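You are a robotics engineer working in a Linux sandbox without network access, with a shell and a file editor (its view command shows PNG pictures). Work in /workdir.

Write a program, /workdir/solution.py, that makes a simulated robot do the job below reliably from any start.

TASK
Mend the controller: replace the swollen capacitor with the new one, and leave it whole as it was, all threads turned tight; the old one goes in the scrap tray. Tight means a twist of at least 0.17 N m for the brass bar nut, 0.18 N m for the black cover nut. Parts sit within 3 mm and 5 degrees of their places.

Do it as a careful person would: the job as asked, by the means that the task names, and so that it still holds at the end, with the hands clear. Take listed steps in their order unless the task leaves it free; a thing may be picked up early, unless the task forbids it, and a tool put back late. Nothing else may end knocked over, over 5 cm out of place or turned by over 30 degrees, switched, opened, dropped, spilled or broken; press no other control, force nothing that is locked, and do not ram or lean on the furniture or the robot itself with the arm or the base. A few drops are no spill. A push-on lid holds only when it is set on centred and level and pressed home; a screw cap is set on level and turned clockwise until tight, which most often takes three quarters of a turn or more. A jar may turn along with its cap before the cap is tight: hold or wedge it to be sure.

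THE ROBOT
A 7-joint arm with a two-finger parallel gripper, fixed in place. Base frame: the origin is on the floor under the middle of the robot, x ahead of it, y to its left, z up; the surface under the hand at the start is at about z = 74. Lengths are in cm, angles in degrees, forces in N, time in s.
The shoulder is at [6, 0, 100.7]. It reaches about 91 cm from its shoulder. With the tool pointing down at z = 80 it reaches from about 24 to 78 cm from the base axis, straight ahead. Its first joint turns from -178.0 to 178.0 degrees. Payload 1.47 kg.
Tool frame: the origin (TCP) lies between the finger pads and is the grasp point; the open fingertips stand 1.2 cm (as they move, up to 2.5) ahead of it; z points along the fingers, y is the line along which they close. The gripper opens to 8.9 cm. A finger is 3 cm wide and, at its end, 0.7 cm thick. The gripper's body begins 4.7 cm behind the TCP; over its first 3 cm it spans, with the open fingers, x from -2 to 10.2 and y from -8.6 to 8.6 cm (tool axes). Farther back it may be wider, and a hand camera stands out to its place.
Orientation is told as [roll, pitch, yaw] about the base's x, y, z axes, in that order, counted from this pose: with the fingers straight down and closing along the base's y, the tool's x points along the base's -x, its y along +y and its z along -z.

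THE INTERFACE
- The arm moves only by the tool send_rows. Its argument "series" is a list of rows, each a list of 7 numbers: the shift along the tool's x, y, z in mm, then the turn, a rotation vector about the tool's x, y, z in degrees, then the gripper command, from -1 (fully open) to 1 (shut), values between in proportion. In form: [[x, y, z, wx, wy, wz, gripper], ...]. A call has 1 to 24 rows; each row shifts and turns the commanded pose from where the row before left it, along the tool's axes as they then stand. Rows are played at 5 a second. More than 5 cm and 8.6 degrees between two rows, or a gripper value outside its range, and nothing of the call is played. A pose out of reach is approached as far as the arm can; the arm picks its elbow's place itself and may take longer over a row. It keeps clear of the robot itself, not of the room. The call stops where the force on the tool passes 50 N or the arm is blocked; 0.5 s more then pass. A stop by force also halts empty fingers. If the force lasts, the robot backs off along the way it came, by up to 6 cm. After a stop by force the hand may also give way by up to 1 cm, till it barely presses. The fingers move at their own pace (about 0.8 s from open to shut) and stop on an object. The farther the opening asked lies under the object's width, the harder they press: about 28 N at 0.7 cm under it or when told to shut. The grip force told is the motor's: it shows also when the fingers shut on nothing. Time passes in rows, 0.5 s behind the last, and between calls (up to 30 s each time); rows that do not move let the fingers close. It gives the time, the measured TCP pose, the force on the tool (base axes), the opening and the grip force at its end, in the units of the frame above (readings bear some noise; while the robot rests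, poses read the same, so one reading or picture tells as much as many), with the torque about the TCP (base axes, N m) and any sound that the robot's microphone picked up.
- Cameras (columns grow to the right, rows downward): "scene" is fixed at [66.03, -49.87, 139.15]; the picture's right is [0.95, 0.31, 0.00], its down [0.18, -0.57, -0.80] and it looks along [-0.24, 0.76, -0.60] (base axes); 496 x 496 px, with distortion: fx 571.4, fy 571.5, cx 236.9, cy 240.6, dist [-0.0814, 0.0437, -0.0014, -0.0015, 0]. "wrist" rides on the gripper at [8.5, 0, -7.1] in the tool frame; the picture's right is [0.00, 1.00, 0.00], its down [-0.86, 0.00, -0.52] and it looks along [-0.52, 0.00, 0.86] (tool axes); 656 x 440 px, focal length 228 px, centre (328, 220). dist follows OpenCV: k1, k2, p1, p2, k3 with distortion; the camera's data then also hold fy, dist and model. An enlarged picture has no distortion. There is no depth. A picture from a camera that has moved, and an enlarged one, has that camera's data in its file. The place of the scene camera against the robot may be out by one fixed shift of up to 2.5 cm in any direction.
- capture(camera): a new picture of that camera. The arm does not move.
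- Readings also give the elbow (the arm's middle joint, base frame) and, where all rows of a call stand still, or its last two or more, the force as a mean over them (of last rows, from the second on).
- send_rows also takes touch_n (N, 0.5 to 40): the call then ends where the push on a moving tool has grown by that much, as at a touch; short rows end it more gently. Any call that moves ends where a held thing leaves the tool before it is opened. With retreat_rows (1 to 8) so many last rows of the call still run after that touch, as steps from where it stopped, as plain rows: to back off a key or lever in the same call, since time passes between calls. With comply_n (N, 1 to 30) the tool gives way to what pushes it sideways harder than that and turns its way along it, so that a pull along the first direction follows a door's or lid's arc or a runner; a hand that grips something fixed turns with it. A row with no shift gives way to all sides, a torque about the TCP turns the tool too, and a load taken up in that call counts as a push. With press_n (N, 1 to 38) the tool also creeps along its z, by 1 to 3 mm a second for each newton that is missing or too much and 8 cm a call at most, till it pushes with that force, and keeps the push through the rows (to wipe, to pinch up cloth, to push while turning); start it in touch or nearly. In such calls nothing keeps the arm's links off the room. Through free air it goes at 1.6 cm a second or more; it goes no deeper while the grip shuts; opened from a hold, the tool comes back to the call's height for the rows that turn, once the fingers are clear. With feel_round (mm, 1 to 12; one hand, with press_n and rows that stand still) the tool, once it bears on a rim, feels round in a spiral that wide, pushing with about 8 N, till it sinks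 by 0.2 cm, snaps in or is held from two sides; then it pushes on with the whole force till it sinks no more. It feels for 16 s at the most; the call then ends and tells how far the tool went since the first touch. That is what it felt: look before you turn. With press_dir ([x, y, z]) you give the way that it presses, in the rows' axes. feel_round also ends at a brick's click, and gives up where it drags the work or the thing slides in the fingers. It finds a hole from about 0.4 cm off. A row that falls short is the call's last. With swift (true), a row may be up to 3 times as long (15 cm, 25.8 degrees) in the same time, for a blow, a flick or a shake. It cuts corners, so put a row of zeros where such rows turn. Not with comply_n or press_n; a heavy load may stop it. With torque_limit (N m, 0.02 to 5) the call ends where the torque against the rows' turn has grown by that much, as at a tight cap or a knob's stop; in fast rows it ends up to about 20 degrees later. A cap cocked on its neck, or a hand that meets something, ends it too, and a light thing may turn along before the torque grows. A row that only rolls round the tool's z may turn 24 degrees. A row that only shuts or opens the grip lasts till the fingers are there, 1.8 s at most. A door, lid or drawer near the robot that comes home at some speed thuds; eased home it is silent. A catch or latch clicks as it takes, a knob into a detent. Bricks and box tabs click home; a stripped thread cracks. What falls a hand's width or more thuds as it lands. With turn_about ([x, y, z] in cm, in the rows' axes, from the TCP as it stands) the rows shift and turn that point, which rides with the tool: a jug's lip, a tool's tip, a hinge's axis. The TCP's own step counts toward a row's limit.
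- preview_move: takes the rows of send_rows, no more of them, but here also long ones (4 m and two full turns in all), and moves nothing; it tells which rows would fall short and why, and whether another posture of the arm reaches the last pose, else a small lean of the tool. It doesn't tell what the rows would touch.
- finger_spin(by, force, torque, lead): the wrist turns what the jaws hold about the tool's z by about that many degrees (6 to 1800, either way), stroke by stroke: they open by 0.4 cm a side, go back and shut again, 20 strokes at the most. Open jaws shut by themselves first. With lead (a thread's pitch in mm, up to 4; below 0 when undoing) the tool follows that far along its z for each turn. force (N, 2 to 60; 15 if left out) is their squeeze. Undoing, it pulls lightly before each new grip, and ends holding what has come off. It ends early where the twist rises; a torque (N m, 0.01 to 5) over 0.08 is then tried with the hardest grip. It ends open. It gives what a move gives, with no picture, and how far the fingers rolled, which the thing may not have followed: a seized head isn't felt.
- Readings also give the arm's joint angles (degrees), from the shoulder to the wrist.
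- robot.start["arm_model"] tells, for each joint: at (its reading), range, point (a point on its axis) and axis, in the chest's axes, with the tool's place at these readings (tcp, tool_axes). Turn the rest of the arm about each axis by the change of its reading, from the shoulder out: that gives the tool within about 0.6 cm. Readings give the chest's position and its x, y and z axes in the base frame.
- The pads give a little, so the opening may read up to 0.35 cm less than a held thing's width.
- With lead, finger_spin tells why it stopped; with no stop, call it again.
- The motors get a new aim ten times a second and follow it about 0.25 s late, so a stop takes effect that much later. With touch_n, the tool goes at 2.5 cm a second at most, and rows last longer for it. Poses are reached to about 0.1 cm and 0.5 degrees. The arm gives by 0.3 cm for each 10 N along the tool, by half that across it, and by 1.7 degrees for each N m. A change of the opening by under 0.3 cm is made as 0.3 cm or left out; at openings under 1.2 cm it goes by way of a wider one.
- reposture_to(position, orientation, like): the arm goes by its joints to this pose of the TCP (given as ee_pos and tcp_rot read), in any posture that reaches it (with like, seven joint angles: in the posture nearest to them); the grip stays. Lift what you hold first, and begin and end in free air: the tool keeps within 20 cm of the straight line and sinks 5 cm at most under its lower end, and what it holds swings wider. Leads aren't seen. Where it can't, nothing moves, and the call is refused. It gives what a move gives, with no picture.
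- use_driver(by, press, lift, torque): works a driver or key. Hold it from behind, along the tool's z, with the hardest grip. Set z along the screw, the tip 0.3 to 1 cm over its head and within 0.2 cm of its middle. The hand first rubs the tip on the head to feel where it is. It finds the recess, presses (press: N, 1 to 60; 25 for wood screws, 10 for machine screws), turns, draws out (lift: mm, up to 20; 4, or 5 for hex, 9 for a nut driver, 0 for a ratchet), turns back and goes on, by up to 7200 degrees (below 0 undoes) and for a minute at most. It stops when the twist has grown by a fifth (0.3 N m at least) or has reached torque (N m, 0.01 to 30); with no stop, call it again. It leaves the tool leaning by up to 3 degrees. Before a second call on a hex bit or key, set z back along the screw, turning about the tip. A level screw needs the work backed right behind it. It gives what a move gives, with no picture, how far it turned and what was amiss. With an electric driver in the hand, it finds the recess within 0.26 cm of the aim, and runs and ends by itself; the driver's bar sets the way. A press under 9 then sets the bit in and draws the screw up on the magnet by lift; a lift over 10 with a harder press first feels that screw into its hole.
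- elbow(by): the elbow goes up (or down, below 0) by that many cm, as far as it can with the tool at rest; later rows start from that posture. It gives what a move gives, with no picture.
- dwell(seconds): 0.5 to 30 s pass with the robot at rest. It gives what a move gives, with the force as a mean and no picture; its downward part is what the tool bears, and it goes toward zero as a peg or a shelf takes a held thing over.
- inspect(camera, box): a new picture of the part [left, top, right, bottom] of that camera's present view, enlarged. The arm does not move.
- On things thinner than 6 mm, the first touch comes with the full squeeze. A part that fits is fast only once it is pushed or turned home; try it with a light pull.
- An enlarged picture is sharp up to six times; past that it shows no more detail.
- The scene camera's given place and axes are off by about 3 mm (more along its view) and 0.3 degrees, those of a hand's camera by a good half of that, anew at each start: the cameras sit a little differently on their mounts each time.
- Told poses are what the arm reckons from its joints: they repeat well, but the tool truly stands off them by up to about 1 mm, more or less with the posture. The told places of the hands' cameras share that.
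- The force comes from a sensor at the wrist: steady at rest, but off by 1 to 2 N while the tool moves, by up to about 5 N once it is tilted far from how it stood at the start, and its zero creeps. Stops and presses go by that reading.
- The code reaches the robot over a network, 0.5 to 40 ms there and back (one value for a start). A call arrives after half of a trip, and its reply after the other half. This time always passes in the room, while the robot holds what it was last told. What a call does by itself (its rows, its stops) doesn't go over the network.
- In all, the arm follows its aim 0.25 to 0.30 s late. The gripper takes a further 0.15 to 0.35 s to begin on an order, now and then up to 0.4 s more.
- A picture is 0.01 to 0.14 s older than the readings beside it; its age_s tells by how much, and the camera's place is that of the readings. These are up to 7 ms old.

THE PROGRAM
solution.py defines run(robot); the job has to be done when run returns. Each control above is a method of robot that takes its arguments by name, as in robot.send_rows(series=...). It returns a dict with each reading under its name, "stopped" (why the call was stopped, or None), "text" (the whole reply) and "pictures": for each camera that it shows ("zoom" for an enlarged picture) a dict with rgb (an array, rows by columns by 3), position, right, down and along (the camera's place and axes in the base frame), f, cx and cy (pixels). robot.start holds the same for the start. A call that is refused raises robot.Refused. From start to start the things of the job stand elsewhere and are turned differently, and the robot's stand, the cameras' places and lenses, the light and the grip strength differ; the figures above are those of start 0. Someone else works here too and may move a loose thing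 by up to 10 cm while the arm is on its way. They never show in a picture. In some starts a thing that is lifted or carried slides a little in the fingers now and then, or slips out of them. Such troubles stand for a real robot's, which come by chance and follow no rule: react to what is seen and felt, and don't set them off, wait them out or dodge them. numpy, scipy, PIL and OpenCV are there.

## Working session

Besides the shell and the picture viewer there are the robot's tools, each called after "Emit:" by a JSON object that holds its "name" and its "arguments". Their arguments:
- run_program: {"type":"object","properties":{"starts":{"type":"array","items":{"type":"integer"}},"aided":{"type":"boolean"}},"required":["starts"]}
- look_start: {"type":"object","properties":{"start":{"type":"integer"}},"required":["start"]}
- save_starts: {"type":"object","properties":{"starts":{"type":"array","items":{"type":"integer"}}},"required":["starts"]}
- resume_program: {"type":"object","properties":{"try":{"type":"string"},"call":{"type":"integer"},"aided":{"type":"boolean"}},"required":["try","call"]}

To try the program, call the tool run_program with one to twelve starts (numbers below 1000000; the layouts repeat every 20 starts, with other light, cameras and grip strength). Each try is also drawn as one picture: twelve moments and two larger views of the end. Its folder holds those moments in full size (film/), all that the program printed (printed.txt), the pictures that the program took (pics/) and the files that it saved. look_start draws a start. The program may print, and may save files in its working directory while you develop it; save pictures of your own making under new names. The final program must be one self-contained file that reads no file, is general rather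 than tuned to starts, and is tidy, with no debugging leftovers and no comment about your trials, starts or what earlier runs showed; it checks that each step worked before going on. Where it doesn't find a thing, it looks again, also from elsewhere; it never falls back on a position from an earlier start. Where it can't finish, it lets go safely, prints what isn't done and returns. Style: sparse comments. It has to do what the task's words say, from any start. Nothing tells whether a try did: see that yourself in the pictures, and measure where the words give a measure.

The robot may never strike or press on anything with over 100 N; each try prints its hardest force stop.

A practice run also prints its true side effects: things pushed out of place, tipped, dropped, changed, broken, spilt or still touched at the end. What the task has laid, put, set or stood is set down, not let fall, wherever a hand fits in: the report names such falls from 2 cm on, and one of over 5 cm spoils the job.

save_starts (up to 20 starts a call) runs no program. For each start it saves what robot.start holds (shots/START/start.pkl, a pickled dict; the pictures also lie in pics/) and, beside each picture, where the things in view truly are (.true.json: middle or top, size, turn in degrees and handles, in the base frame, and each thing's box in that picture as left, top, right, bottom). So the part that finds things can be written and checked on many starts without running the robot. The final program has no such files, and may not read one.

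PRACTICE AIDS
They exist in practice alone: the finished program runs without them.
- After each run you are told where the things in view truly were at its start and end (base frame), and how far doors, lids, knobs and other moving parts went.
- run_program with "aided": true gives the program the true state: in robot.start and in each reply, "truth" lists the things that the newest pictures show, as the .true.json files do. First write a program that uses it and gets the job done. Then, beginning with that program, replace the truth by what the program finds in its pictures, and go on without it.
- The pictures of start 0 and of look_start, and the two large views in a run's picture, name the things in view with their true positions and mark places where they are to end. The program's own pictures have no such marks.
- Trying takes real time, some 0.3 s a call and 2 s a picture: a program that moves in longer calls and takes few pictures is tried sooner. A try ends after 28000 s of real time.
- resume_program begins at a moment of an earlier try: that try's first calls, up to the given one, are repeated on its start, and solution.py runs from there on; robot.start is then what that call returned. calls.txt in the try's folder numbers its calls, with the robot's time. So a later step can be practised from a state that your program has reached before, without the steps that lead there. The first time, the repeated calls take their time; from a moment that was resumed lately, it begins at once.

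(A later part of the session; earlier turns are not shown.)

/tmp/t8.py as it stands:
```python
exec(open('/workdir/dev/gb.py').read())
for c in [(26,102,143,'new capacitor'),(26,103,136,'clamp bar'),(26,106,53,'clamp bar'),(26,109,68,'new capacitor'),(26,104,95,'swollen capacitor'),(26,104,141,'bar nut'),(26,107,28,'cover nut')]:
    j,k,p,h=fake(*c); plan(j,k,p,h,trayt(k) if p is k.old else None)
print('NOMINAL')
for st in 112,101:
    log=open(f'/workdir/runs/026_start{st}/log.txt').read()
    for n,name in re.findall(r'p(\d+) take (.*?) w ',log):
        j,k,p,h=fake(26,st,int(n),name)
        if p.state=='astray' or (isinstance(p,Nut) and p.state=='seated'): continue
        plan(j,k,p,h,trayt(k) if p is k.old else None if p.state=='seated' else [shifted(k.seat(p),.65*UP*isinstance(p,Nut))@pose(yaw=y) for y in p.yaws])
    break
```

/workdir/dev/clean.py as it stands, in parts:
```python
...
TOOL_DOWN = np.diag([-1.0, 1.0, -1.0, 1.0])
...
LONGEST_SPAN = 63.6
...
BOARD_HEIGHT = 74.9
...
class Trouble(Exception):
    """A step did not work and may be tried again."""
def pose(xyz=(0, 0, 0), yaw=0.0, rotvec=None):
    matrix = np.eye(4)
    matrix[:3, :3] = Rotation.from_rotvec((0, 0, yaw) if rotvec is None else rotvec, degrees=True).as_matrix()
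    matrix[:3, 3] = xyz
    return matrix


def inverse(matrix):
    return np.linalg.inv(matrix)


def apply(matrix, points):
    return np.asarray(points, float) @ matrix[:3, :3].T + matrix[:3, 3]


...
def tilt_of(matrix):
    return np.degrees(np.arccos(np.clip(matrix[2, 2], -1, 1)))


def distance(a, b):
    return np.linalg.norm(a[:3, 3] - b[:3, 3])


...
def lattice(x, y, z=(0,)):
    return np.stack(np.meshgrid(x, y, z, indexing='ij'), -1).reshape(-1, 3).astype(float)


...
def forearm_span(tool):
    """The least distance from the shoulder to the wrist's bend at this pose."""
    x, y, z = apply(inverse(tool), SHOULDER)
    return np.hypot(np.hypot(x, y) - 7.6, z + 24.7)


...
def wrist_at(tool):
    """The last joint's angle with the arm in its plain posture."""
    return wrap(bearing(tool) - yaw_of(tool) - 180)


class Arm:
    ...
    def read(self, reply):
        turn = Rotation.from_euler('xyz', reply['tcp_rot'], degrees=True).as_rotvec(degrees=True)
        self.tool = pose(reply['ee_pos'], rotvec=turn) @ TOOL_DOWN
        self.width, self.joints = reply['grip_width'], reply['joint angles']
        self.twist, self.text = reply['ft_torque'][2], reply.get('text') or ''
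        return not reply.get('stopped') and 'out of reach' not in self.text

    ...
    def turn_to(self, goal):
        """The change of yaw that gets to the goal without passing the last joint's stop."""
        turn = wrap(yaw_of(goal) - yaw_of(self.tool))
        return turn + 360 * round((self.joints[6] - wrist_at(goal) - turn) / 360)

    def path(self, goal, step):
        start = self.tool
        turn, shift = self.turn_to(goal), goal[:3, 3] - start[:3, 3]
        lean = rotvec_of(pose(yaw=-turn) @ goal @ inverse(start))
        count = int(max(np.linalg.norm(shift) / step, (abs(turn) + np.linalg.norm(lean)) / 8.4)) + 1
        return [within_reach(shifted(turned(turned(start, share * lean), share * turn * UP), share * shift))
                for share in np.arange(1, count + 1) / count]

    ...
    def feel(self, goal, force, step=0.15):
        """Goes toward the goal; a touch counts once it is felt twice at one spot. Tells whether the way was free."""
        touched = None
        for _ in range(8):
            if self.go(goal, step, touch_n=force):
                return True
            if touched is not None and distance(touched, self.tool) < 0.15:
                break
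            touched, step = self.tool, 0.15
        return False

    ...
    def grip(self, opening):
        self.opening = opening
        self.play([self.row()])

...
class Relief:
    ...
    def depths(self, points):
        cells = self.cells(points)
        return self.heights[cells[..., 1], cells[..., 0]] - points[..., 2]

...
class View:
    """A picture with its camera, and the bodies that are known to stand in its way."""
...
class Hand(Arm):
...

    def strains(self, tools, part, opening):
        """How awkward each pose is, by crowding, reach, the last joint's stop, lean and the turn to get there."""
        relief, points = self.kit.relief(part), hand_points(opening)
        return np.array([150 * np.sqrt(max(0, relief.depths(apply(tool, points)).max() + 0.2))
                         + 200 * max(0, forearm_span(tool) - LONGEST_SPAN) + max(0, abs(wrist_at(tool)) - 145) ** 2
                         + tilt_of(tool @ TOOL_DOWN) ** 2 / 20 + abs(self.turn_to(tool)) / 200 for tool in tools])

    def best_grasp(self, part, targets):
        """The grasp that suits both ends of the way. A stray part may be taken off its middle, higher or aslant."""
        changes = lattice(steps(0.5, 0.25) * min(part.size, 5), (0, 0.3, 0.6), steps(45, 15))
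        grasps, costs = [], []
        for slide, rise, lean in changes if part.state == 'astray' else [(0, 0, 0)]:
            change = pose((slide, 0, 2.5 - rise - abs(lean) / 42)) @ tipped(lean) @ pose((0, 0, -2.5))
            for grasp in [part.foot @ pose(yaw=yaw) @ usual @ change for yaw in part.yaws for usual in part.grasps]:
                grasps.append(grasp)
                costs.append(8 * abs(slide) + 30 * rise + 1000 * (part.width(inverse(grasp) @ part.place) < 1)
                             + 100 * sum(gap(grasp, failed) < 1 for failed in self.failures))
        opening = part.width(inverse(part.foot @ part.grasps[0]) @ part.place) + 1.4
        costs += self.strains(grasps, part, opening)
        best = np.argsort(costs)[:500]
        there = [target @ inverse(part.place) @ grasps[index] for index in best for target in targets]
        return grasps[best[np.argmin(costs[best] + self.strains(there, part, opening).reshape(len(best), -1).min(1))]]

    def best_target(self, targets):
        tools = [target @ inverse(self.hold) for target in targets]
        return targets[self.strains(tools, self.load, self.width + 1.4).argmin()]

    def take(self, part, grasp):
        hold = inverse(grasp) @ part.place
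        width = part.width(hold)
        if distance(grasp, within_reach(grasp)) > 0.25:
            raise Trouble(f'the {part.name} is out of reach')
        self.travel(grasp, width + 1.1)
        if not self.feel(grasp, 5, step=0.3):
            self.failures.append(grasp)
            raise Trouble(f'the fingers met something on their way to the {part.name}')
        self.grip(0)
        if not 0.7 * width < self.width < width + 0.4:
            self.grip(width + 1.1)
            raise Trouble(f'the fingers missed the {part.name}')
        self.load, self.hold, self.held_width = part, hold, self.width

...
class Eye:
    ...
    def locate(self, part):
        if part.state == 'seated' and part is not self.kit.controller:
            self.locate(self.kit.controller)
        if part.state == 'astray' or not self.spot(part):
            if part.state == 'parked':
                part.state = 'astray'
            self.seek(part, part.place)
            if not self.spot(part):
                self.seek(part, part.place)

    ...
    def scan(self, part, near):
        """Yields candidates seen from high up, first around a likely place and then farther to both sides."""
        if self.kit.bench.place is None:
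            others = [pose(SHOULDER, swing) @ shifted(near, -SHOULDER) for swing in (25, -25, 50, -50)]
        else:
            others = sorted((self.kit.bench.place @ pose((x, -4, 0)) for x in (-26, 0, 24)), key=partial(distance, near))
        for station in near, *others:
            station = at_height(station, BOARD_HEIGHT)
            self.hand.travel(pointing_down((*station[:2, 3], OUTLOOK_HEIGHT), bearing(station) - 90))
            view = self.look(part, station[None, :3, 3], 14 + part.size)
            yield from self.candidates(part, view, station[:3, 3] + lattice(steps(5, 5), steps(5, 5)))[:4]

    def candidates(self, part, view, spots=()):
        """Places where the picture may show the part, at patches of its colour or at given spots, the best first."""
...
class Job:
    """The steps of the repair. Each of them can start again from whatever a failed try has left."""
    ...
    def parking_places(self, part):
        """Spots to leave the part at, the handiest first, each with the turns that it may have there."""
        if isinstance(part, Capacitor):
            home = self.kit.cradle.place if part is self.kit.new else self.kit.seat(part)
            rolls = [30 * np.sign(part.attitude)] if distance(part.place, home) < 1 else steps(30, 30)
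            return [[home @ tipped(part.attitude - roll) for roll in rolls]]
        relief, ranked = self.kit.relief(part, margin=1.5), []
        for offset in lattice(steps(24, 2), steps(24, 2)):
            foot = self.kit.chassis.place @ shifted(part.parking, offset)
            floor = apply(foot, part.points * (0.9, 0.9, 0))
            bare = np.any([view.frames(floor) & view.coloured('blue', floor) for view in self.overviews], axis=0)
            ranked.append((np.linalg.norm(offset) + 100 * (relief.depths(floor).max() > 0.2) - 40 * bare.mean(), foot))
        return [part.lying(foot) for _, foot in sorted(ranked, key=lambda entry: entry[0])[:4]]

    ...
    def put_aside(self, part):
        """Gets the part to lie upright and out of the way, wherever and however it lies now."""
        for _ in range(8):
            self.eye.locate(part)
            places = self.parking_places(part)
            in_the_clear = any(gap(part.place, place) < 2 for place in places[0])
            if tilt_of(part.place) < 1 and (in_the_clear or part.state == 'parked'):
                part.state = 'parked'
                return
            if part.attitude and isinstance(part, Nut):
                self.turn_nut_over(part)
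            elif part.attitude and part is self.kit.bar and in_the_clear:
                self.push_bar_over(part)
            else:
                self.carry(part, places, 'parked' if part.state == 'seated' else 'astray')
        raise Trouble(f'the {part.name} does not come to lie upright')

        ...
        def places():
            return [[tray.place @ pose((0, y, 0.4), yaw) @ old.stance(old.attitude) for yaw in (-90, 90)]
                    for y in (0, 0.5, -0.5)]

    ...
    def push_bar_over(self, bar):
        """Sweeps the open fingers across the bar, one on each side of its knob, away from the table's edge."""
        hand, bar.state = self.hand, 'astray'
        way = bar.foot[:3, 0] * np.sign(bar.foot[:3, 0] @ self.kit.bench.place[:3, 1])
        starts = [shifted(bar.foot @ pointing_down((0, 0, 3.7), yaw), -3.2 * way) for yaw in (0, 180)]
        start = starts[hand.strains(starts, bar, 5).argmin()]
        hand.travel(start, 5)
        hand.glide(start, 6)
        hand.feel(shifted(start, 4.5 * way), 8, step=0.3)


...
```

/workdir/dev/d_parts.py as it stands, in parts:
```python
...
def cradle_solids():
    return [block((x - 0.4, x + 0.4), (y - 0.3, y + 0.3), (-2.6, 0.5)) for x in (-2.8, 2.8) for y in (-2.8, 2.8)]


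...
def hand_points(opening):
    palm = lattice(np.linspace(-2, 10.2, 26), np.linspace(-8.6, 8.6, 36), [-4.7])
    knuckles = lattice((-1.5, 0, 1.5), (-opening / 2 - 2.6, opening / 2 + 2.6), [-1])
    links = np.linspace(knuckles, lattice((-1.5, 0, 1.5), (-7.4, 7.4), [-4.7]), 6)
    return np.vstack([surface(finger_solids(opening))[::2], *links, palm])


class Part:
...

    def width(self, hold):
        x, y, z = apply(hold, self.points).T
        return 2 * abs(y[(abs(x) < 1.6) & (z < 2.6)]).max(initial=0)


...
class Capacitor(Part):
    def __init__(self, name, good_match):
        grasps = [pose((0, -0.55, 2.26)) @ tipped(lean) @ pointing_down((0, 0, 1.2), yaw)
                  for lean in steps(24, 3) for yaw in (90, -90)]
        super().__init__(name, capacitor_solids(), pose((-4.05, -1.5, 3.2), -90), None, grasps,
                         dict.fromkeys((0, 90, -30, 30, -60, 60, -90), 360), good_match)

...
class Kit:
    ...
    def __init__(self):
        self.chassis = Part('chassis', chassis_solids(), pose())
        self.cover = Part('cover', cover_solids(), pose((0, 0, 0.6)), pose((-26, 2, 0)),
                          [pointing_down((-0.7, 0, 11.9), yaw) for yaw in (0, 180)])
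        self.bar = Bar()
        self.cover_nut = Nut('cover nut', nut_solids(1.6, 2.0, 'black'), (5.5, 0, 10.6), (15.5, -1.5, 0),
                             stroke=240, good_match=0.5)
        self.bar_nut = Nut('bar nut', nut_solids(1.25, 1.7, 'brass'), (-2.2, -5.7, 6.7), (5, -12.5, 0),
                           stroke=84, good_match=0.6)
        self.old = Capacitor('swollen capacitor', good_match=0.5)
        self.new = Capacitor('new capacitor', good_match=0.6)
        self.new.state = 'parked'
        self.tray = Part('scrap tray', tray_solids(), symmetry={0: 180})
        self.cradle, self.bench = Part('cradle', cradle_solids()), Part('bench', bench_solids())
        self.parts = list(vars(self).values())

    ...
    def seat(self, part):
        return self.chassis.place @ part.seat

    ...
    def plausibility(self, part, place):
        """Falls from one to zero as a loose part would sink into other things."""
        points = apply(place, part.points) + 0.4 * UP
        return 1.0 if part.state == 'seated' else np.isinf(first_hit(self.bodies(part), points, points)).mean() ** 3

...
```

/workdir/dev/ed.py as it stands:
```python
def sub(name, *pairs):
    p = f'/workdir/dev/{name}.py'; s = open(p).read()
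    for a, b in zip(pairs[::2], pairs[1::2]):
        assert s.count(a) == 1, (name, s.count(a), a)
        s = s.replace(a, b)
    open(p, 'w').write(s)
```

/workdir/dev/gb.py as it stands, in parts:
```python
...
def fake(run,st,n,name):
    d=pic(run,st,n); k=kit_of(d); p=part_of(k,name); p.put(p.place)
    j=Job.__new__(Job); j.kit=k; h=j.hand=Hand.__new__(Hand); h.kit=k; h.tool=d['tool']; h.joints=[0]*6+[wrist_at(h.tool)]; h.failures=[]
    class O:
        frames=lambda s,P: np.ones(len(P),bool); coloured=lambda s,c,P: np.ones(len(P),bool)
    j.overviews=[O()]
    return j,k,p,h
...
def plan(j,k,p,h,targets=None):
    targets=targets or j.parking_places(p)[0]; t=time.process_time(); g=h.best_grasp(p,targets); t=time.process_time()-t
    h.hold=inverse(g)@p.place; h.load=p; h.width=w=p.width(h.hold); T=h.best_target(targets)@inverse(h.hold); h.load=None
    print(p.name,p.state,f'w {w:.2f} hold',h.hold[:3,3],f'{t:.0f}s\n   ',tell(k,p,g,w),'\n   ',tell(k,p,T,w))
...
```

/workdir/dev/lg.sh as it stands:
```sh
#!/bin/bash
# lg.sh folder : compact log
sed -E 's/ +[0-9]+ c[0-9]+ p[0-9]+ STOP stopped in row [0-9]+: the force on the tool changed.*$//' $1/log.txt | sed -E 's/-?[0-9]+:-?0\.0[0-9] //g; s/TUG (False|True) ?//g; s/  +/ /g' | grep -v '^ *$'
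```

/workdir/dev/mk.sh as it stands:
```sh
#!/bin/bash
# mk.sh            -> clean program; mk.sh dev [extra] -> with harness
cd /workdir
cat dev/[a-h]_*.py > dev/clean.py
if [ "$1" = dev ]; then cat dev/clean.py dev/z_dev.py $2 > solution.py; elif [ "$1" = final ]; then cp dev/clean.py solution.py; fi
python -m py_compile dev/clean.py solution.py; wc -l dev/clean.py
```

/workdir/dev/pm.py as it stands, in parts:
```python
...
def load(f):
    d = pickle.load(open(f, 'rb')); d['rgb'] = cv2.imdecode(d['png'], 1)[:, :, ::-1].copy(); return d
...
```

View /tmp/m1.png

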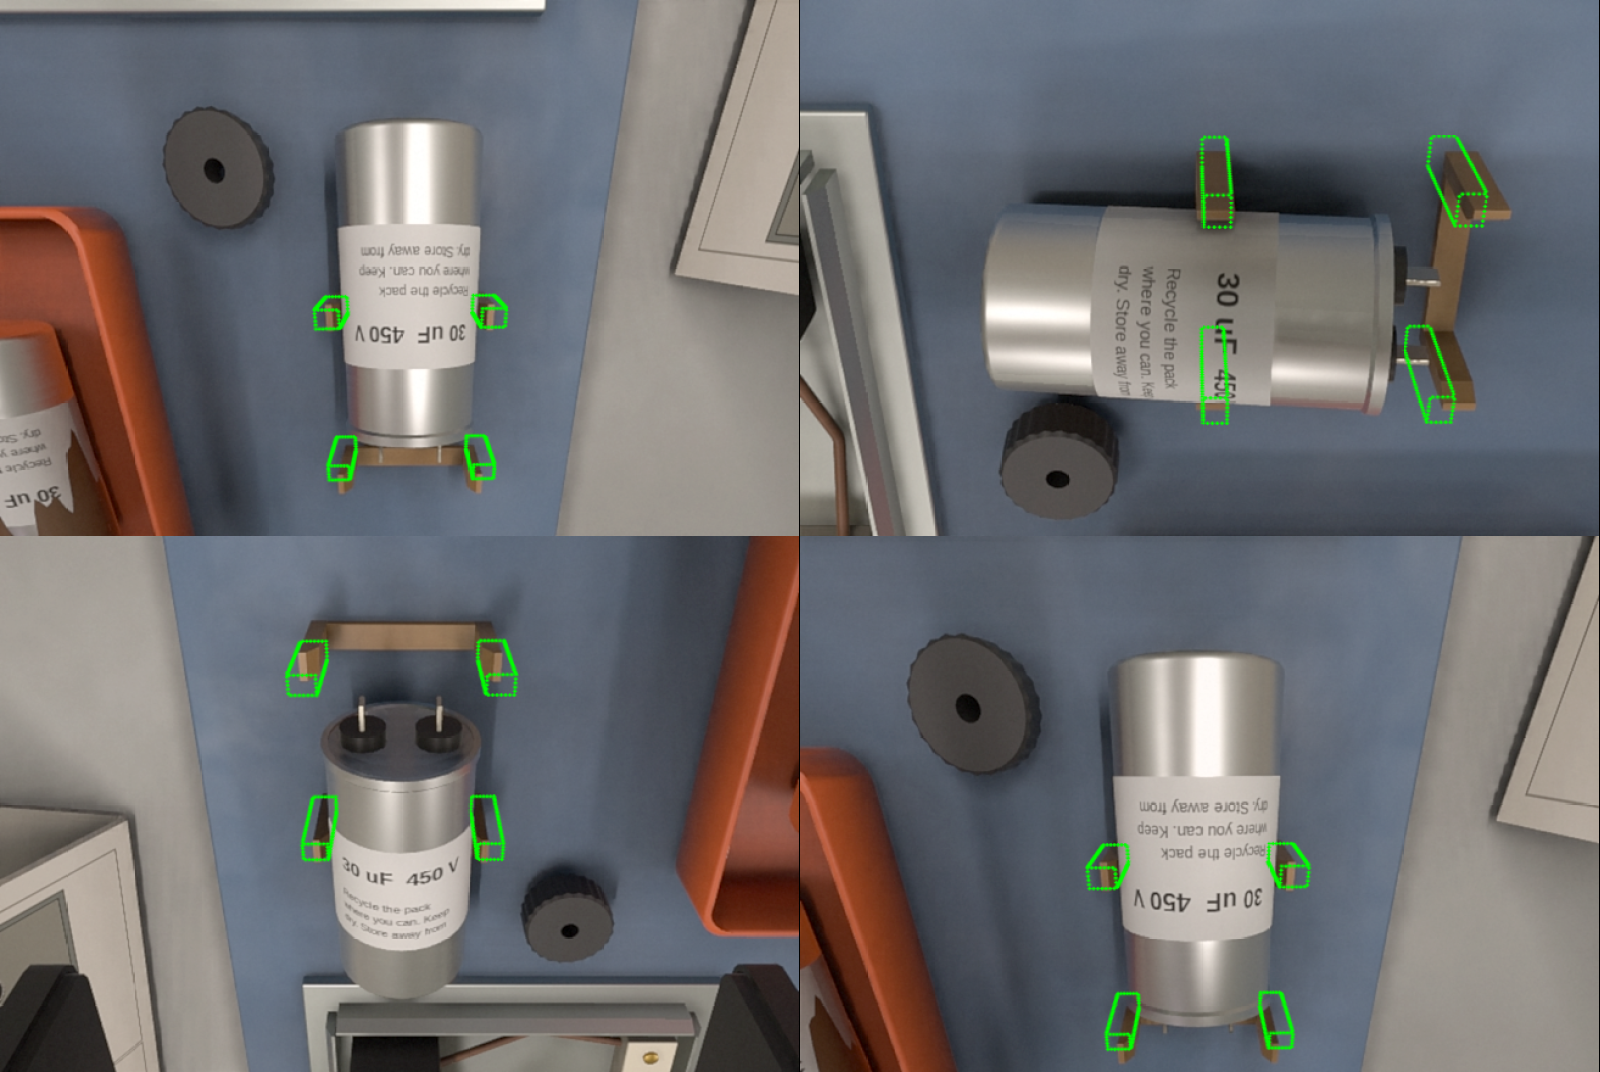

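```bash
cd /workdir && head -30 dev/ex_flip.py; grep -h -E "check_hold swollen|accept swollen" runs/030_start21[1345]/log.txt | cut -c1-200
```

```text
class Flip(Collect):
    def scene_zoom(s, tag, P, half=42):
        if not hasattr(s, 'sc'): s.sc = s.r.capture(camera='scene')['pictures']['scene']
        c = s.sc; q = np.array(P) - c['position']; z = q @ c['along']
        u = c['cx'] + c['f'] * (q @ c['right']) / z; v = c['cy'] + c['f'] * (q @ c['down']) / z
        s.save(tag, s.r.inspect(camera='scene', box=[int(u - half), int(v - half), int(u + half), int(v + half)]), 'zoom')

    def run(s):
        a = s.a
        s.full('a'); s.full('b', 'scene')
        k = 'brass' if 'brass' in s.T and s.T['brass']['tilt'] > 100 else 'black'
        R, H, head = (1.25, 1.7, 1.2) if k == 'brass' else (1.6, 2.0, 1.5)
        kit = at_height(s.P('chassis'), 0); Y = yaw_of(kit)
        K = lambda x, y, z, dy=0: pointing_down(apply(kit, (x, y, z)), Y + dy)
        p = s.P(k)[:3, 3]; q = apply(inverse(kit), p); s.log('nut in kit', q.round(1))
        a.opening = 8.9
        for n, (dx, dy, z) in enumerate([(2, 0, 86), (10, 0, 88), (4, -11, 82)]):
            s.travel(K(q[0] + dx, q[1] + dy, z), 90); a.go(K(q[0] + dx, q[1] + dy, z)); s.zoom(f'side{n}', p, 2.5)
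        s.scene_zoom('scene_nut', p)
        a.opening = 2 * R + 1.2
        s.travel(K(q[0], q[1], 92, -180), 92)
        lean = lambda d: pose(rotvec=(0, d, 0))
        def tool(centre, angle, c): return pointing_down(centre, Y - 180) @ lean(angle) @ pose((-c[0], 0, -c[1]))
        A, B = 62, -28
        def offs(h1, h2):
            d = [np.array([-np.sin(np.radians(t)), np.cos(np.radians(t))]) for t in (A, B)]
            low = [1.5 * abs(v[0]) + 2.5 * v[1] + 0.1 for v in d]
            return np.linalg.solve(np.array(d), [low[0] - h1, low[1] - h2])
        hs = [head / 2, R, H - head / 2]
   608 c356 p41 accept swollen capacitor True 0.76 att 0 at [-3.4  -1.57  3.2 ] yaw -90.6 tilt 0 | err [-0.13  0.05 -0.  ] dyaw -0.5 ttilt 90 
   634 c370 p43 check_hold swollen capacitor 0.47 hold [-0.52  0.01  1.22] at [ 25.37 -10.47   4.1 ] yaw -89.9 tilt 1 | err [-0.16  0.09  0.1 ] dyaw 0.1 ttilt 91 
   641 c376 p44 check_hold swollen capacitor 0.48 hold [-0.51  0.02  1.21] at [ 25.33 -10.43   2.86] yaw -90.0 tilt 0 | err [-0.13  0.07  0.16] dyaw -0.0 ttilt 91 
   649 c382 p45 accept swollen capacitor True 0.73 att 0 at [ 25.43 -10.     2.53] yaw -89.1 tilt 0 | err [-0.08  0.28 -0.17] dyaw 1.0 ttilt 90 
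   586 c356 p41 accept swollen capacitor True 0.74 att 0 at [-3.38 -1.42  3.2 ] yaw -89.4 tilt 0 | err [-0.05  0.02 -0.  ] dyaw 0.9 ttilt 90 
   613 c370 p43 check_hold swollen capacitor 0.49 hold [-0.48  0.    1.17] at [ 26.   -10.23   4.14] yaw -90.0 tilt 1 | err [-0.   -0.01 -0.06] dyaw 0.3 ttilt 90 
   620 c376 p44 check_hold swollen capacitor 0.52 hold [-0.47 -0.    1.15] at [ 26.1  -10.29   2.61] yaw -89.9 tilt 0 | err [-0.1   0.02 -0.09] dyaw 0.4 ttilt 91 
   627 c382 p45 accept swollen capacitor True 0.74 att 0 at [ 26.17 -10.48   2.4 ] yaw -90.6 tilt 0 | err [-0.02 -0.03 -0.3 ] dyaw -0.4 ttilt 90 
   602 c359 p41 accept swollen capacitor True 0.70 att 0 at [-3.45 -1.48  3.2 ] yaw -89.2 tilt 0 | err [-0.1  0.1 -0. ] dyaw 1.3 ttilt 90 
   629 c373 p43 check_hold swollen capacitor 0.51 hold [-0.64  0.01  1.23] at [ 25.37 -10.68   4.14] yaw -90.7 tilt 2 | err [-0.02  0.07 -0.06] dyaw -0.2 ttilt 90 
   635 c379 p44 check_hold swollen capacitor 0.53 hold [-0.6   0.    1.19] at [ 25.22 -10.67   2.66] yaw -89.8 tilt 0 | err [-0.03  0.08 -0.04] dyaw 0.7 ttilt 91 
   643 c385 p45 accept swollen capacitor True 0.76 att 0 at [ 25.25 -10.72   2.46] yaw -90.2 tilt 0 | err [-0.01  0.04 -0.14] dyaw -0.7 ttilt 90 
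   613 c361 p41 accept swollen capacitor True 0.69 att 0 at [-3.47 -1.47  3.2 ] yaw -89.2 tilt 0 | err [-0.03  0.09 -0.  ] dyaw 0.8 ttilt 90 
   640 c375 p43 check_hold swollen capacitor 0.48 hold [-0.54  0.02  1.22] at [ 25.27 -10.38   4.18] yaw -90.1 tilt 1 | err [ 0.04  0.07 -0.02] dyaw -0.2 ttilt 90 
   647 c381 p44 check_hold swollen capacitor 0.50 hold [-0.54  0.03  1.21] at [ 25.28 -10.42   2.69] yaw -89.7 tilt 0 | err [-0.02  0.1  -0.01] dyaw 0.3 ttilt 91 
   654 c387 p45 accept swollen capacitor True 0.72 att 0 at [ 25.23 -10.48   2.6 ] yaw -89.1 tilt 0 | err [0.   0.11 0.  ] dyaw 0.8 ttilt 90 
```

```bash
cd /workdir && export OMP_NUM_THREADS=1; cat > /tmp/e.py <<'E'
exec(open('dev/ed.py').read())
sub('d_parts', "(y - 0.3, y + 0.3), (-2.6, 0.5)) for x in (-2.8, 2.8) for y in (-2.8, 2.8)]", "(y - 0.45, y + 0.45), (-2.6, 0.5)) for x in (-2.8, 2.8) for y in (-2.8, 3.4)]",
"pose((-4.05, -1.5, 3.2), -90), None, grasps,", "pose((-4.05, -1.5, 3.2), -90), pose((15.5, 5.5, 0), 180), grasps,",
'''        """Falls from one to zero as a loose part would sink into other things."""
''', '''        """Falls from one to zero as the part would sink into the table or into other things."""
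        if self.bench.place is None:
            return float(abs(place[2, 3] - BOARD_HEIGHT) < 3 and tilt_of(place) < 10)
''')
sub('f_hand', '''        relief, points = self.kit.relief(part), hand_points(opening)
        return np.array([150 * np.sqrt(max(0, relief.depths(apply(tool, points)).max() + 0.2))
                         + 200 * max(0, forearm_span(tool) - LONGEST_SPAN) + max(0, abs(wrist_at(tool)) - 145) ** 2
                         + tilt_of(tool @ TOOL_DOWN) ** 2 / 20 + abs(self.turn_to(tool)) / 200 for tool in tools])
''', '''        costs = np.array([200 * max(0, forearm_span(tool) - LONGEST_SPAN) + max(0, abs(wrist_at(tool)) - 145) ** 2
                          + tilt_of(tool @ TOOL_DOWN) ** 2 / 20 + abs(self.turn_to(tool)) / 200 for tool in tools])
        points = np.vstack([hand_points(width), hand_points(width + 1.4)])
        for margin, weight in (0, 120), (0.4, 30):
            relief = self.kit.relief(part, margin=margin)
            costs += [weight * np.sqrt(max(0, relief.depths(apply(tool, points)).max() + 0.2)) for tool in tools]
        return costs
''', "def strains(self, tools, part, opening):", "def strains(self, tools, part, width):",
'''        opening = part.width(inverse(part.foot @ part.grasps[0]) @ part.place) + 1.4
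        costs += self.strains(grasps, part, opening)''', '''        width = part.width(inverse(part.foot @ part.grasps[0]) @ part.place)
        costs += self.strains(grasps, part, width)''', "self.strains(there, part, opening)", "self.strains(there, part, width)",
"self.strains(tools, self.load, self.width + 1.4)", "self.strains(tools, self.load, self.width)",
'''        if not self.feel(grasp, 5, step=0.3):
            self.failures.append(grasp)
            raise Trouble(f'the fingers met something on their way to the {part.name}')
        self.grip(0)
        if not 0.7 * width < self.width < width + 0.4:
            self.grip(width + 1.1)
            raise Trouble(f'the fingers missed the {part.name}')
''', '''        if self.feel(grasp, 5, step=0.3):
            self.grip(0)
        if not 0.7 * width < self.width < width + 0.4:
            self.grip(width + 1.1)
            self.failures.append(grasp)
            part.doubt()
            raise Trouble(f'the fingers did not get hold of the {part.name}')
''')
sub('d_parts', '''    def width(self, hold):''', '''    def doubt(self):
        if self.state == 'parked':
            self.state = 'astray'

    def width(self, hold):''')
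sub('g_eye', '''            if part.state == 'parked':
                part.state = 'astray'
''', '''            part.doubt()
''', '''            yield from self.candidates(part, view, station[:3, 3] + lattice(steps(5, 5), steps(5, 5)))[:4]
''', '''            places = self.candidates(part, view, station[:3, 3] + lattice(steps(5, 5), steps(5, 5)))
            yield from sorted(places[:4], key=lambda place: distance(place, station) > 14 + part.size)
''')
sub('h_job', '''        if isinstance(part, Capacitor):
            home = self.kit.cradle.place if part is self.kit.new else self.kit.seat(part)
''', '''        home = self.kit.cradle.place
        # A capacitor that has slid along its cradle goes by way of the board, as the ribs would block the fingers.
        if part is self.kit.new and not 1 <= distance(part.place, home) < 6:
''', '''        for _ in range(8):
            self.eye.locate(part)''', '''        for moves in range(8):
            self.eye.locate(part)''', "(in_the_clear or part.state == 'parked')", "(part.state == 'parked' or moves and in_the_clear)",
"hand.strains(starts, bar, 5)", "hand.strains(starts, bar, 4)")
E
python /tmp/e.py && dev/mk.sh; cat > dev/x_resume.py <<'E'


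def prepare():
    import sys, re; sys.path.insert(0, '/workdir/dev')
    from pm import load
    folder, n, first = RESUME
    log = open(f'/workdir/runs/{folder}/log.txt').read()
    c = int(re.findall(r'p(\d+) calibrate', log)[-1])
    get = lambda i: load(f'/workdir/runs/{folder}/{i:03d}.pkl')
    inner = Job.steps
    def steps(self):
        d = get(n)
        for p in self.kit.parts: p.place, p.state = d['parts'][p.name]
        self.eye.mount_error, self.eye.gains = d['mount'], 155 / np.percentile(get(c)['rgb'], 60, axis=(0, 1))
        self.overviews = [View(get(c + i), get(c + i)['tool'][:3, :3] @ d['mount'], self.eye.gains) for i in (1, 2)]
        if 'before' in globals(): before(self)
        return inner(self)[first:LAST]
    Job.steps = steps

LAST = None
E
cat >> /tmp/t8.py <<'E'
print('200')
j,k,p,h=fake(30,200,53,'new capacitor'); plan(j,k,p,h)
E
python /tmp/t8.py; head -12 dev/pm.py
```

```text
1179 dev/clean.py
new capacitor astray w 4.51 hold [ 0.76 -0.    2.35] 2s
    [15.88  6.73  4.07] yaw -126 tilt 23 pen -0.51 at [-1.5  5.8 -1.7] reach -19.2 j7 3 
    [23.91  4.09  4.52] yaw 0 tilt 19 pen -1.68 at [-1.6 -3.5  1.9] reach -9.4 j7 -131
clamp bar astray w 2.20 hold [1.38 0.   2.81] 0s
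    [-5.76 -7.92  4.75] yaw -99 tilt 18 pen -0.44 at [-0.2  1.6  2.2] reach -31.1 j7 18 
    [ -6.6  -14.     4.02] yaw -180 tilt 15 pen -1.02 at [ 3.4 -8.6 -4.7] reach -30.5 j7 101
clamp bar astray w 2.20 hold [1.38 0.   2.81] 0s
    [-5.27 -7.77  4.51] yaw -102 tilt 18 pen -0.13 at [-0.3  1.7  2.2] reach -39.7 j7 6 
    [ -6.6  -14.     4.02] yaw 180 tilt 15 pen -1.02 at [ 3.4 -8.6 -4.7] reach -37.9 j7 85
new capacitor astray w 4.52 hold [ 0.59 -0.    1.99] 2s
    [14.01 -5.51  5.5 ] yaw -111 tilt 6 pen -0.45 at [-1.5  2.9  1.9] reach -25.2 j7 5 
    [22.6   4.61  4.7 ] yaw -0 tilt 16 pen -0.69 at [10.2  8.6 -4.7] reach -11.3 j7 -111
swollen capacitor astray w 4.52 hold [0.55 0.   1.5 ] 1s
    [ 3.41 -6.48  5.49] yaw -16 tilt 11 pen -0.78 at [-1.   7.6 -4.7] reach -31.3 j7 -92 
    [ 25.13 -10.65   4.08] yaw 0 tilt 0 pen -1.84 at [-1.3 -2.9  1.9] reach -20.5 j7 -134
bar nut astray w 2.50 hold [0.   0.   1.95] 0s
    [  2.49 -11.39   3.05] yaw -91 tilt 0 pen -0.25 at [ 8.7 -5.2 -4.7] reach -33.5 j7 -19 
    [  5.  -12.5   3.2] yaw 0 tilt 0 pen -1.12 at [-1.3 -1.9  2.2] reach -33.6 j7 -114
cover nut astray w 3.20 hold [-0.36  0.    3.12] 2s
    [10.14  2.25 13.82] yaw -101 tilt 5 pen -2.00 at [ 1.6 -2.2  2.1] reach -3.5 j7 -13 
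    [16.58 -2.12  3.88] yaw -30 tilt 30 pen -0.39 at [-1.6 -2.9 -0.6] reach -6.5 j7 -91
NOMINAL
cover seated w 1.40 hold [-0.7 -0.  11.9] 0s
    [-0.7 -0.  12.5] yaw 0 tilt 0 pen -2.75 at [ 1.3 -1.2  2.2] reach -9.2 j7 -101 
    [-26.7   2.   11.9] yaw 0 tilt 0 pen -9.75 at [-1.3 -1.3  2.2] reach -6.6 j7 -76
clamp bar seated w 1.20 hold [-0.    0.    2.15] 0s
    [-2.2 -1.5  8.7] yaw -90 tilt 0 pen -0.99 at [-1.3 -1.2  2.2] reach -11.7 j7 -10 
    [ -6.   -14.     3.15] yaw -180 tilt 0 pen -1.00 at [-1.3 -1.2  2.2] reach -25.1 j7 82
swollen capacitor seated w 4.52 hold [-0.55  0.    1.2 ] 0s
    [-4.6 -1.5  4.4] yaw 0 tilt 0 pen -1.40 at [ 1.5  5.4 -1. ] reach -12.5 j7 -97 
    [ 23.98 -10.63   3.72] yaw -0 tilt 0 pen -1.54 at [-1.3 -2.9  1.9] reach -10.3 j7 -126
new capacitor parked w 4.52 hold [-0.55  0.    1.2 ] 0s
    [22.01  4.32  3.68] yaw -0 tilt 6 pen -1.51 at [-1.6 -3.5  1.9] reach -1.0 j7 -118 
    [-4.6  -1.63  4.39] yaw 0 tilt 6 pen -1.61 at [-1.6 -3.5  1.9] reach -15.2 j7 -97
new capacitor parked w 4.52 hold [-0.55  0.    1.2 ] 0s
    [21.87  4.23  3.65] yaw 0 tilt 9 pen 0.75 at [1.6 3.  1.9] reach -2.2 j7 -118 
    [-4.6  -1.69  4.39] yaw 0 tilt 9 pen -1.43 at [-1.6 -3.5  1.9] reach -16.5 j7 -97
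clamp bar parked w 1.20 hold [-0.    0.    2.15] 0s
    [ -6.04 -12.97   3.15] yaw 180 tilt 0 pen -1.00 at [-1.3 -1.2  2.2] reach -24.1 j7 83 
    [-2.2 -1.5  8.7] yaw -90 tilt 0 pen -0.99 at [-1.3 -1.2  2.2] reach -11.7 j7 -10
clamp bar parked w 1.20 hold [0.   0.   2.15] 0s
    [ -5.42 -11.24   3.08] yaw -165 tilt 0 pen -0.93 at [-1.3 -1.2  2.2] reach -22.3 j7 67 
    [-2.2 -1.5  8.7] yaw -90 tilt 0 pen -0.99 at [-1.3 -1.2  2.2] reach -11.7 j7 -10
bar nut parked w 2.50 hold [-0.   -0.    2.05] 0s
    [  4.89 -12.38   2.9 ] yaw 23 tilt 0 pen -0.82 at [-1.3 -1.9  2.2] reach -21.0 j7 -133 
    [-2.2 -5.7  9.4] yaw -60 tilt 0 pen -1.38 at [1.3 1.9 2.2] reach -15.7 j7 -40
bar nut parked w 2.50 hold [-0.    0.    2.05] 0s
    [  4.97 -12.49   2.74] yaw 8 tilt 0 pen -0.66 at [-1.3 -1.9  2.2] reach -21.1 j7 -118 
    [-2.2 -5.7  9.4] yaw -60 tilt 0 pen -1.38 at [1.3 1.9 2.2] reach -15.7 j7 -40
cover parked w 1.40 hold [-0.7  0.  11.9] 0s
    [-26.79   2.36  11.9 ] yaw 0 tilt 0 pen -9.75 at [-1.3 -1.3  2.2] reach -6.5 j7 -77 
    [-0.7  0.  12.5] yaw 0 tilt 0 pen -2.75 at [ 1.3 -1.2  2.2] reach -9.4 j7 -101
cover nut parked w 3.20 hold [0.  0.  1.9] 0s
    [15.59 -1.35  2.9 ] yaw -174 tilt 0 pen -0.61 at [ 1.7  4.5 -0.9] reach -6.8 j7 59 
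    [ 5.5   0.   13.15] yaw 0 tilt 0 pen -1.45 at [-1.3 -2.2  2.1] reach -7.8 j7 -106
200
new capacitor astray w 4.51 hold [ 3.05 -0.    1.2 ] 1s
    [16.13  4.45  3.74] yaw -180 tilt 3 pen -1.76 at [1.6 3.5 1.9] reach -13.0 j7 60 
    [31.44  8.55  3.46] yaw 90 tilt 3 pen -1.13 at [ 1.5  5.4 -1. ] reach -0.7 j7 141
import pickle, glob, cv2, numpy as np, sys
def load(f):
    d = pickle.load(open(f, 'rb')); d['rgb'] = cv2.imdecode(d['png'], 1)[:, :, ::-1].copy(); return d
def montage(ims, cols, w=328, out='/tmp/m1.png', labels=None):
    h = int(w * 440 / 656); T = []
    for i, im in enumerate(ims):
        s = min(w / im.shape[1], h / im.shape[0]); r = cv2.resize(im, None, fx=s, fy=s, interpolation=cv2.INTER_AREA)
        t = np.zeros((h, w, 3), np.uint8); t[:r.shape[0], :r.shape[1]] = r[:h, :w, ::-1]
        if labels: cv2.putText(t, labels[i], (2, 12), 0, 0.42, (255, 0, 255), 1)
        T.append(t)
    while len(T) % cols: T.append(np.zeros_like(T[0]))
    cv2.imwrite(out, np.vstack([np.hstack(T[i:i + cols]) for i in range(0, len(T), cols)]))
```

```bash
cd /workdir && export OMP_NUM_THREADS=1; cat > /tmp/e.py <<'E'
exec(open('dev/ed.py').read())
sub('d_parts', "pose((15.5, 5.5, 0), 180)", "pose((15.5, 5.5, 0))", "(15.5, -1.5, 0)", "(15.5, -2, 0)", "pose((0, -0.55, 2.26))", "pose((0, -0.5, 2.26))",
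"for lean in steps(24, 3) for", "for lean in sorted(steps(24, 3), key=abs) for")
sub('h_job', '''            ranked.append((np.linalg.norm(offset) + 100 * (relief.depths(floor).max() > 0.2) - 40 * bare.mean(), foot))
''', '''            barred = relief.depths(floor).max() > 0.2 or forearm_span(foot @ part.grasps[0]) > LONGEST_SPAN
            ranked.append((np.linalg.norm(offset) + 100 * barred - 40 * bare.mean(), foot))
''')
E
python /tmp/e.py && dev/mk.sh; python /tmp/t8.py | tail -3; (cat dev/x_resume.py; echo "RESUME=('030_start200',47,6); LAST=7") > /tmp/x.py; dev/mk.sh dev /tmp/x.py; sed -n 380,390p runs/030_start200/calls.txt
```

```text
1180 dev/clean.py
new capacitor astray w 4.52 hold [3.  0.  1.2] 1s
    [16.18  4.52  3.75] yaw -180 tilt 0 pen -1.93 at [-1.3 -2.9  1.9] reach -11.8 j7 60 
    [31.5   0.5   3.46] yaw -90 tilt 0 pen -1.42 at [ 1.5 -5.4 -1. ] reach -5.9 j7 -43
1180 dev/clean.py
380 651.8 s dwell
381 651.8 s inspect
382 655.5 s send_rows
383 656.5 s dwell
384 656.5 s inspect
385 659.7 s send_rows
386 662.5 s send_rows
387 663.5 s dwell
388 663.5 s inspect
389 666.1 s send_rows
390 667.1 s dwell
```

Emit:
{"name": "resume_program", "arguments": {"try": "030_start200", "call": 386, "aided": true}}

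```text
start 200: the program ran to its end; ended at 1181 s after 217 calls; force stops 0; side effects: none; picture: runs/031_start200/film.png
truly, at the start (base frame, cm): new capacitor middle [68.2, 10.6, 77.5], turned 45.0 degrees; controller cover middle [48.7, 23.8, 81.1], turned -45.0 degrees; black cover nut middle [52.6, 19.9, 85.5], turned -45.0 degrees; scrap tray top [58.6, -0.9, 75.3], turned -45.0 degrees; short return bend middle [18.9, 71.4, 76.7], turned -45.0 degrees; short return bend middle [22.8, 75.2, 76.7], turned -45.0 degrees; short return bend middle [13.5, 76.7, 76.7], turned -45.0 degrees; tall crossover bend middle [24.0, 81.8, 77.6], turned -45.0 degrees; short return bend middle [17.4, 80.6, 76.7], turned -45.0 degrees; controller chassis middle [48.7, 23.8, 80.1], turned -45.0 degrees; blue kit board middle [45.8, 22.4, 76.0], turned -45.0 degrees
truly, at the end (base frame, cm): new capacitor middle [45.1, 25.2, 78.1], turned 45.0 degrees; red clamp bar middle [34.4, 18.2, 75.9], turned -135.0 degrees; controller cover middle [31.7, 43.7, 80.5], turned -45.0 degrees; brass bar nut middle [43.2, 11.4, 75.7], turned -45.0 degrees; black cover nut middle [58.5, 11.7, 75.9], turned 99.0 degrees; swollen capacitor middle [59.1, -1.4, 77.6], turned 45.0 degrees; scrap tray top [58.5, -0.9, 75.3], turned -45.0 degrees; controller chassis middle [48.6, 23.8, 80.1], turned -45.0 degrees; blue kit board middle [45.8, 22.4, 76.0], turned -45.0 degrees; controller leaflet middle [66.1, 43.1, 87.3], turned -50.0 degrees; scrap tray middle [58.5, -0.9, 76.6], turned -45.0 degrees
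The controller is mended.
time 1180.7 calls 217 cpu 194
```

```bash
cd /workdir && dev/lg.sh runs/031_start200 | grep -v candidates | cut -c1-190
```

```text
 667 c5 p2 accept chassis True 0.74 att 0 at [-0. 0. 5.2] yaw 0.0 tilt 0 | err [-0.02 -0.01 0. ] dyaw -0.0 ttilt 0 
 674 c9 p3 accept new capacitor False 0.58 
 695 c27 p8 examine new capacitor 0.84 at [19.76 4.57 2.59] yaw -89.6 tilt 5 | err [-0.05 0.02 -0.11] dyaw 0.3 ttilt 85 [34s]
 695 c27 p8 accept new capacitor True 0.84 att 0 at [19.76 4.57 2.59] yaw -89.6 tilt 5 | err [-0.05 0.02 -0.11] dyaw 0.3 ttilt 85 
 738 c29 p8 untwist [9.2, 32.9, -0.5, 46.0, 0.2, 101.3, -90.0] 
 744 c33 p9 accept new capacitor True 0.82 att 0 at [19.67 4.53 2.54] yaw -89.3 tilt 0 | err [-0.14 -0.02 -0.16] dyaw 0.6 ttilt 85 
 760 c38 p9 take new capacitor w 4.48 [16.07 4.49 3.74] yaw -179 tilt 0 off [ 0.03 -0.04 0.03] 
 768 c43 p10 check_hold new capacitor 0.53 hold [ 3.13 -0.02 1.06] at [31.44 2.25 3.84] yaw -0.0 tilt 6 | err [-0.04 0.03 0.04] dyaw -0.1 ttilt 85 
 774 c47 p10 lower True [ 0.04 -0.01 -0.05] F [0.0, -0.3, -0.1] [31.56 -1.53 3.57] yaw -90 tilt 6 
 775 c49 p11 check_hold new capacitor 0.53 hold [ 3.12 -0.03 1.03] at [31.54 2.08 2.24] yaw -0.0 tilt 1 | err [-0.01 0.07 0.04] dyaw -0.1 ttilt 90 
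 801 c68 p16 examine new capacitor 0.82 at [31.57 0.81 2.14] yaw 179.9 tilt 76 | err [ 0.02 -1.19 -0.06] dyaw -0.2 ttilt 90 [34s]
 801 c68 p16 accept new capacitor True 0.82 att -90 at [31.57 0.81 2.14] yaw 179.9 tilt 76 | err [ 0.02 -1.19 -0.06] dyaw -0.2 ttilt 90 
 839 c72 p17 accept new capacitor True 0.79 att -90 at [31.58 0.78 2.14] yaw 179.8 tilt 76 | err [ 0.02 -1.23 -0.06] dyaw -0.2 ttilt 90 
 854 c77 p17 take new capacitor w 4.43 [31.15 0.63 3.88] yaw -90 tilt 14 off [ 0.07 0.02 -0.1 ] 
 860 c81 p18 check_hold new capacitor 0.59 hold [0.82 0. 1.81] at [23.06 4.52 6.73] yaw -89.8 tilt 90 | err [ 1.12 -0.02 0.03] dyaw 0.2 ttilt 91 
 868 c85 p18 lower True [0.17 0.03 0.02] F [0.4, -0.3, 0.3] [23.4 4.6 4.52] yaw 0 tilt 0 
 869 c87 p19 check_hold new capacitor 0.56 hold [ 0.84 -0.02 1.8 ] at [23.16 4.57 2.72] yaw -89.6 tilt 90 | err [1.08 0.02 0.02] dyaw 0.4 ttilt 90 
 897 c108 p24 examine new capacitor 0.80 at [22.06 4.61 2.58] yaw 90.6 tilt 172 | err [-0.02 0.06 -0.02] dyaw 0.6 ttilt 90 [30s]
 897 c108 p24 accept new capacitor True 0.80 att 0 at [22.06 4.61 2.58] yaw 90.6 tilt 172 | err [-0.02 0.06 -0.02] dyaw 0.6 ttilt 90 
 936 c112 p25 accept new capacitor True 0.78 att 0 at [22.07 4.56 2.58] yaw 90.4 tilt 8 | err [-0.01 0.01 -0.02] dyaw 0.4 ttilt 90 
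 953 c118 p25 take new capacitor w 4.43 [23.17 4.73 3.76] yaw -180 tilt 8 off [-0.02 0.01 0.02] 
 966 c123 p26 check_hold new capacitor 0.58 hold [-0.45 -0. 1.04] at [23.15 4.57 6.65] yaw -89.9 tilt 1 | err [ 0.01 -0.05 0.05] dyaw 0.1 ttilt 90 
 974 c127 p26 lower True [-0.01 0.03 0.18] F [0.5, 0.3, 0.5] [22.12 4.57 3.75] yaw 0 tilt 1 
 975 c129 p27 check_hold new capacitor 0.60 hold [-0.43 -0.01 1.06] at [23.15 4.57 2.7 ] yaw -89.9 tilt 0 | err [-0.06 0.02 0.1 ] dyaw 0.1 ttilt 90 
 1003 c150 p32 examine new capacitor 0.82 at [23.21 4.63 2.55] yaw -89.7 tilt 173 | err [-0.07 0.01 -0.05] dyaw 0.3 ttilt 90 [32s]
 1003 c150 p32 accept new capacitor True 0.82 att 0 at [23.21 4.63 2.55] yaw -89.7 tilt 173 | err [-0.07 0.01 -0.05] dyaw 0.3 ttilt 90 
 1041 c154 p33 accept new capacitor True 0.87 att 0 at [23.21 4.59 2.55] yaw -90.0 tilt 7 | err [-0.07 -0.02 -0.05] dyaw -0.1 ttilt 90 
 1053 c159 p33 take new capacitor w 4.48 [22.71 4.49 4.01] yaw -0 tilt 16 off [ 0.05 -0.03 0.06] 
 1057 c163 p34 check_hold new capacitor 0.54 hold [0.42 0.01 1.23] at [23.2 4.58 6.63] yaw -90.1 tilt 0 | err [-0.01 0.04 0.03] dyaw -0.1 ttilt 90 
 1065 c167 p34 lower True [-0.01 -0.01 0.09] F [1.0, 0.6, 0.3] [22.64 4.64 3.93] yaw 0 tilt 15 
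 1066 c169 p35 check_hold new capacitor 0.60 hold [ 0.4 -0.02 1.19] at [23.15 4.56 2.68] yaw -89.5 tilt 0 | err [-0.06 0.02 0.08] dyaw 0.5 ttilt 90 
 1094 c190 p40 examine new capacitor 0.82 at [23.15 4.54 2.54] yaw -89.4 tilt 1 | err [ 0.01 0.07 -0.06] dyaw 0.6 ttilt 90 [32s]
 1094 c190 p40 accept new capacitor True 0.82 att 0 at [23.15 4.54 2.54] yaw -89.4 tilt 1 | err [ 0.01 0.07 -0.06] dyaw 0.6 ttilt 90 
 1133 c194 p41 accept new capacitor True 0.87 att 0 at [23.15 4.5 2.54] yaw -89.9 tilt 0 | err [ 0.01 0.03 -0.06] dyaw 0.1 ttilt 90 
 1143 c199 p41 take new capacitor w 4.48 [22.05 4.5 3.74] yaw 0 tilt 0 off [ 0.08 0.01 -0. ] 
 1155 c204 p42 check_hold new capacitor 0.61 hold [-0.57 -0.02 1.09] at [-3.35 -1.57 7.94] yaw -90.2 tilt 1 | err [ 0.02 -0.02 0.04] dyaw -0.2 ttilt 90 
 1163 c208 p42 lower True [-0.05 -0.04 0.07] F [0.5, -0.1, 0.1] [-4.65 -1.43 4.37] yaw -0 tilt 0 
 1164 c210 p43 check_hold new capacitor 0.64 hold [-0.55 -0.01 1.09] at [-3.5 -1.44 3.28] yaw -90.2 tilt 0 | err [ 0.01 -0.04 0.08] dyaw -0.2 ttilt 90 
 1172 c216 p44 accept new capacitor True 0.90 att 0 at [-3.5 -1.49 3.2 ] yaw -90.2 tilt 0 | err [-0.06 -0.01 0. ] dyaw -0.3 ttilt 90 
 1172 c216 p44 attempt =========== fitting the new capacitor True [193s]
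```

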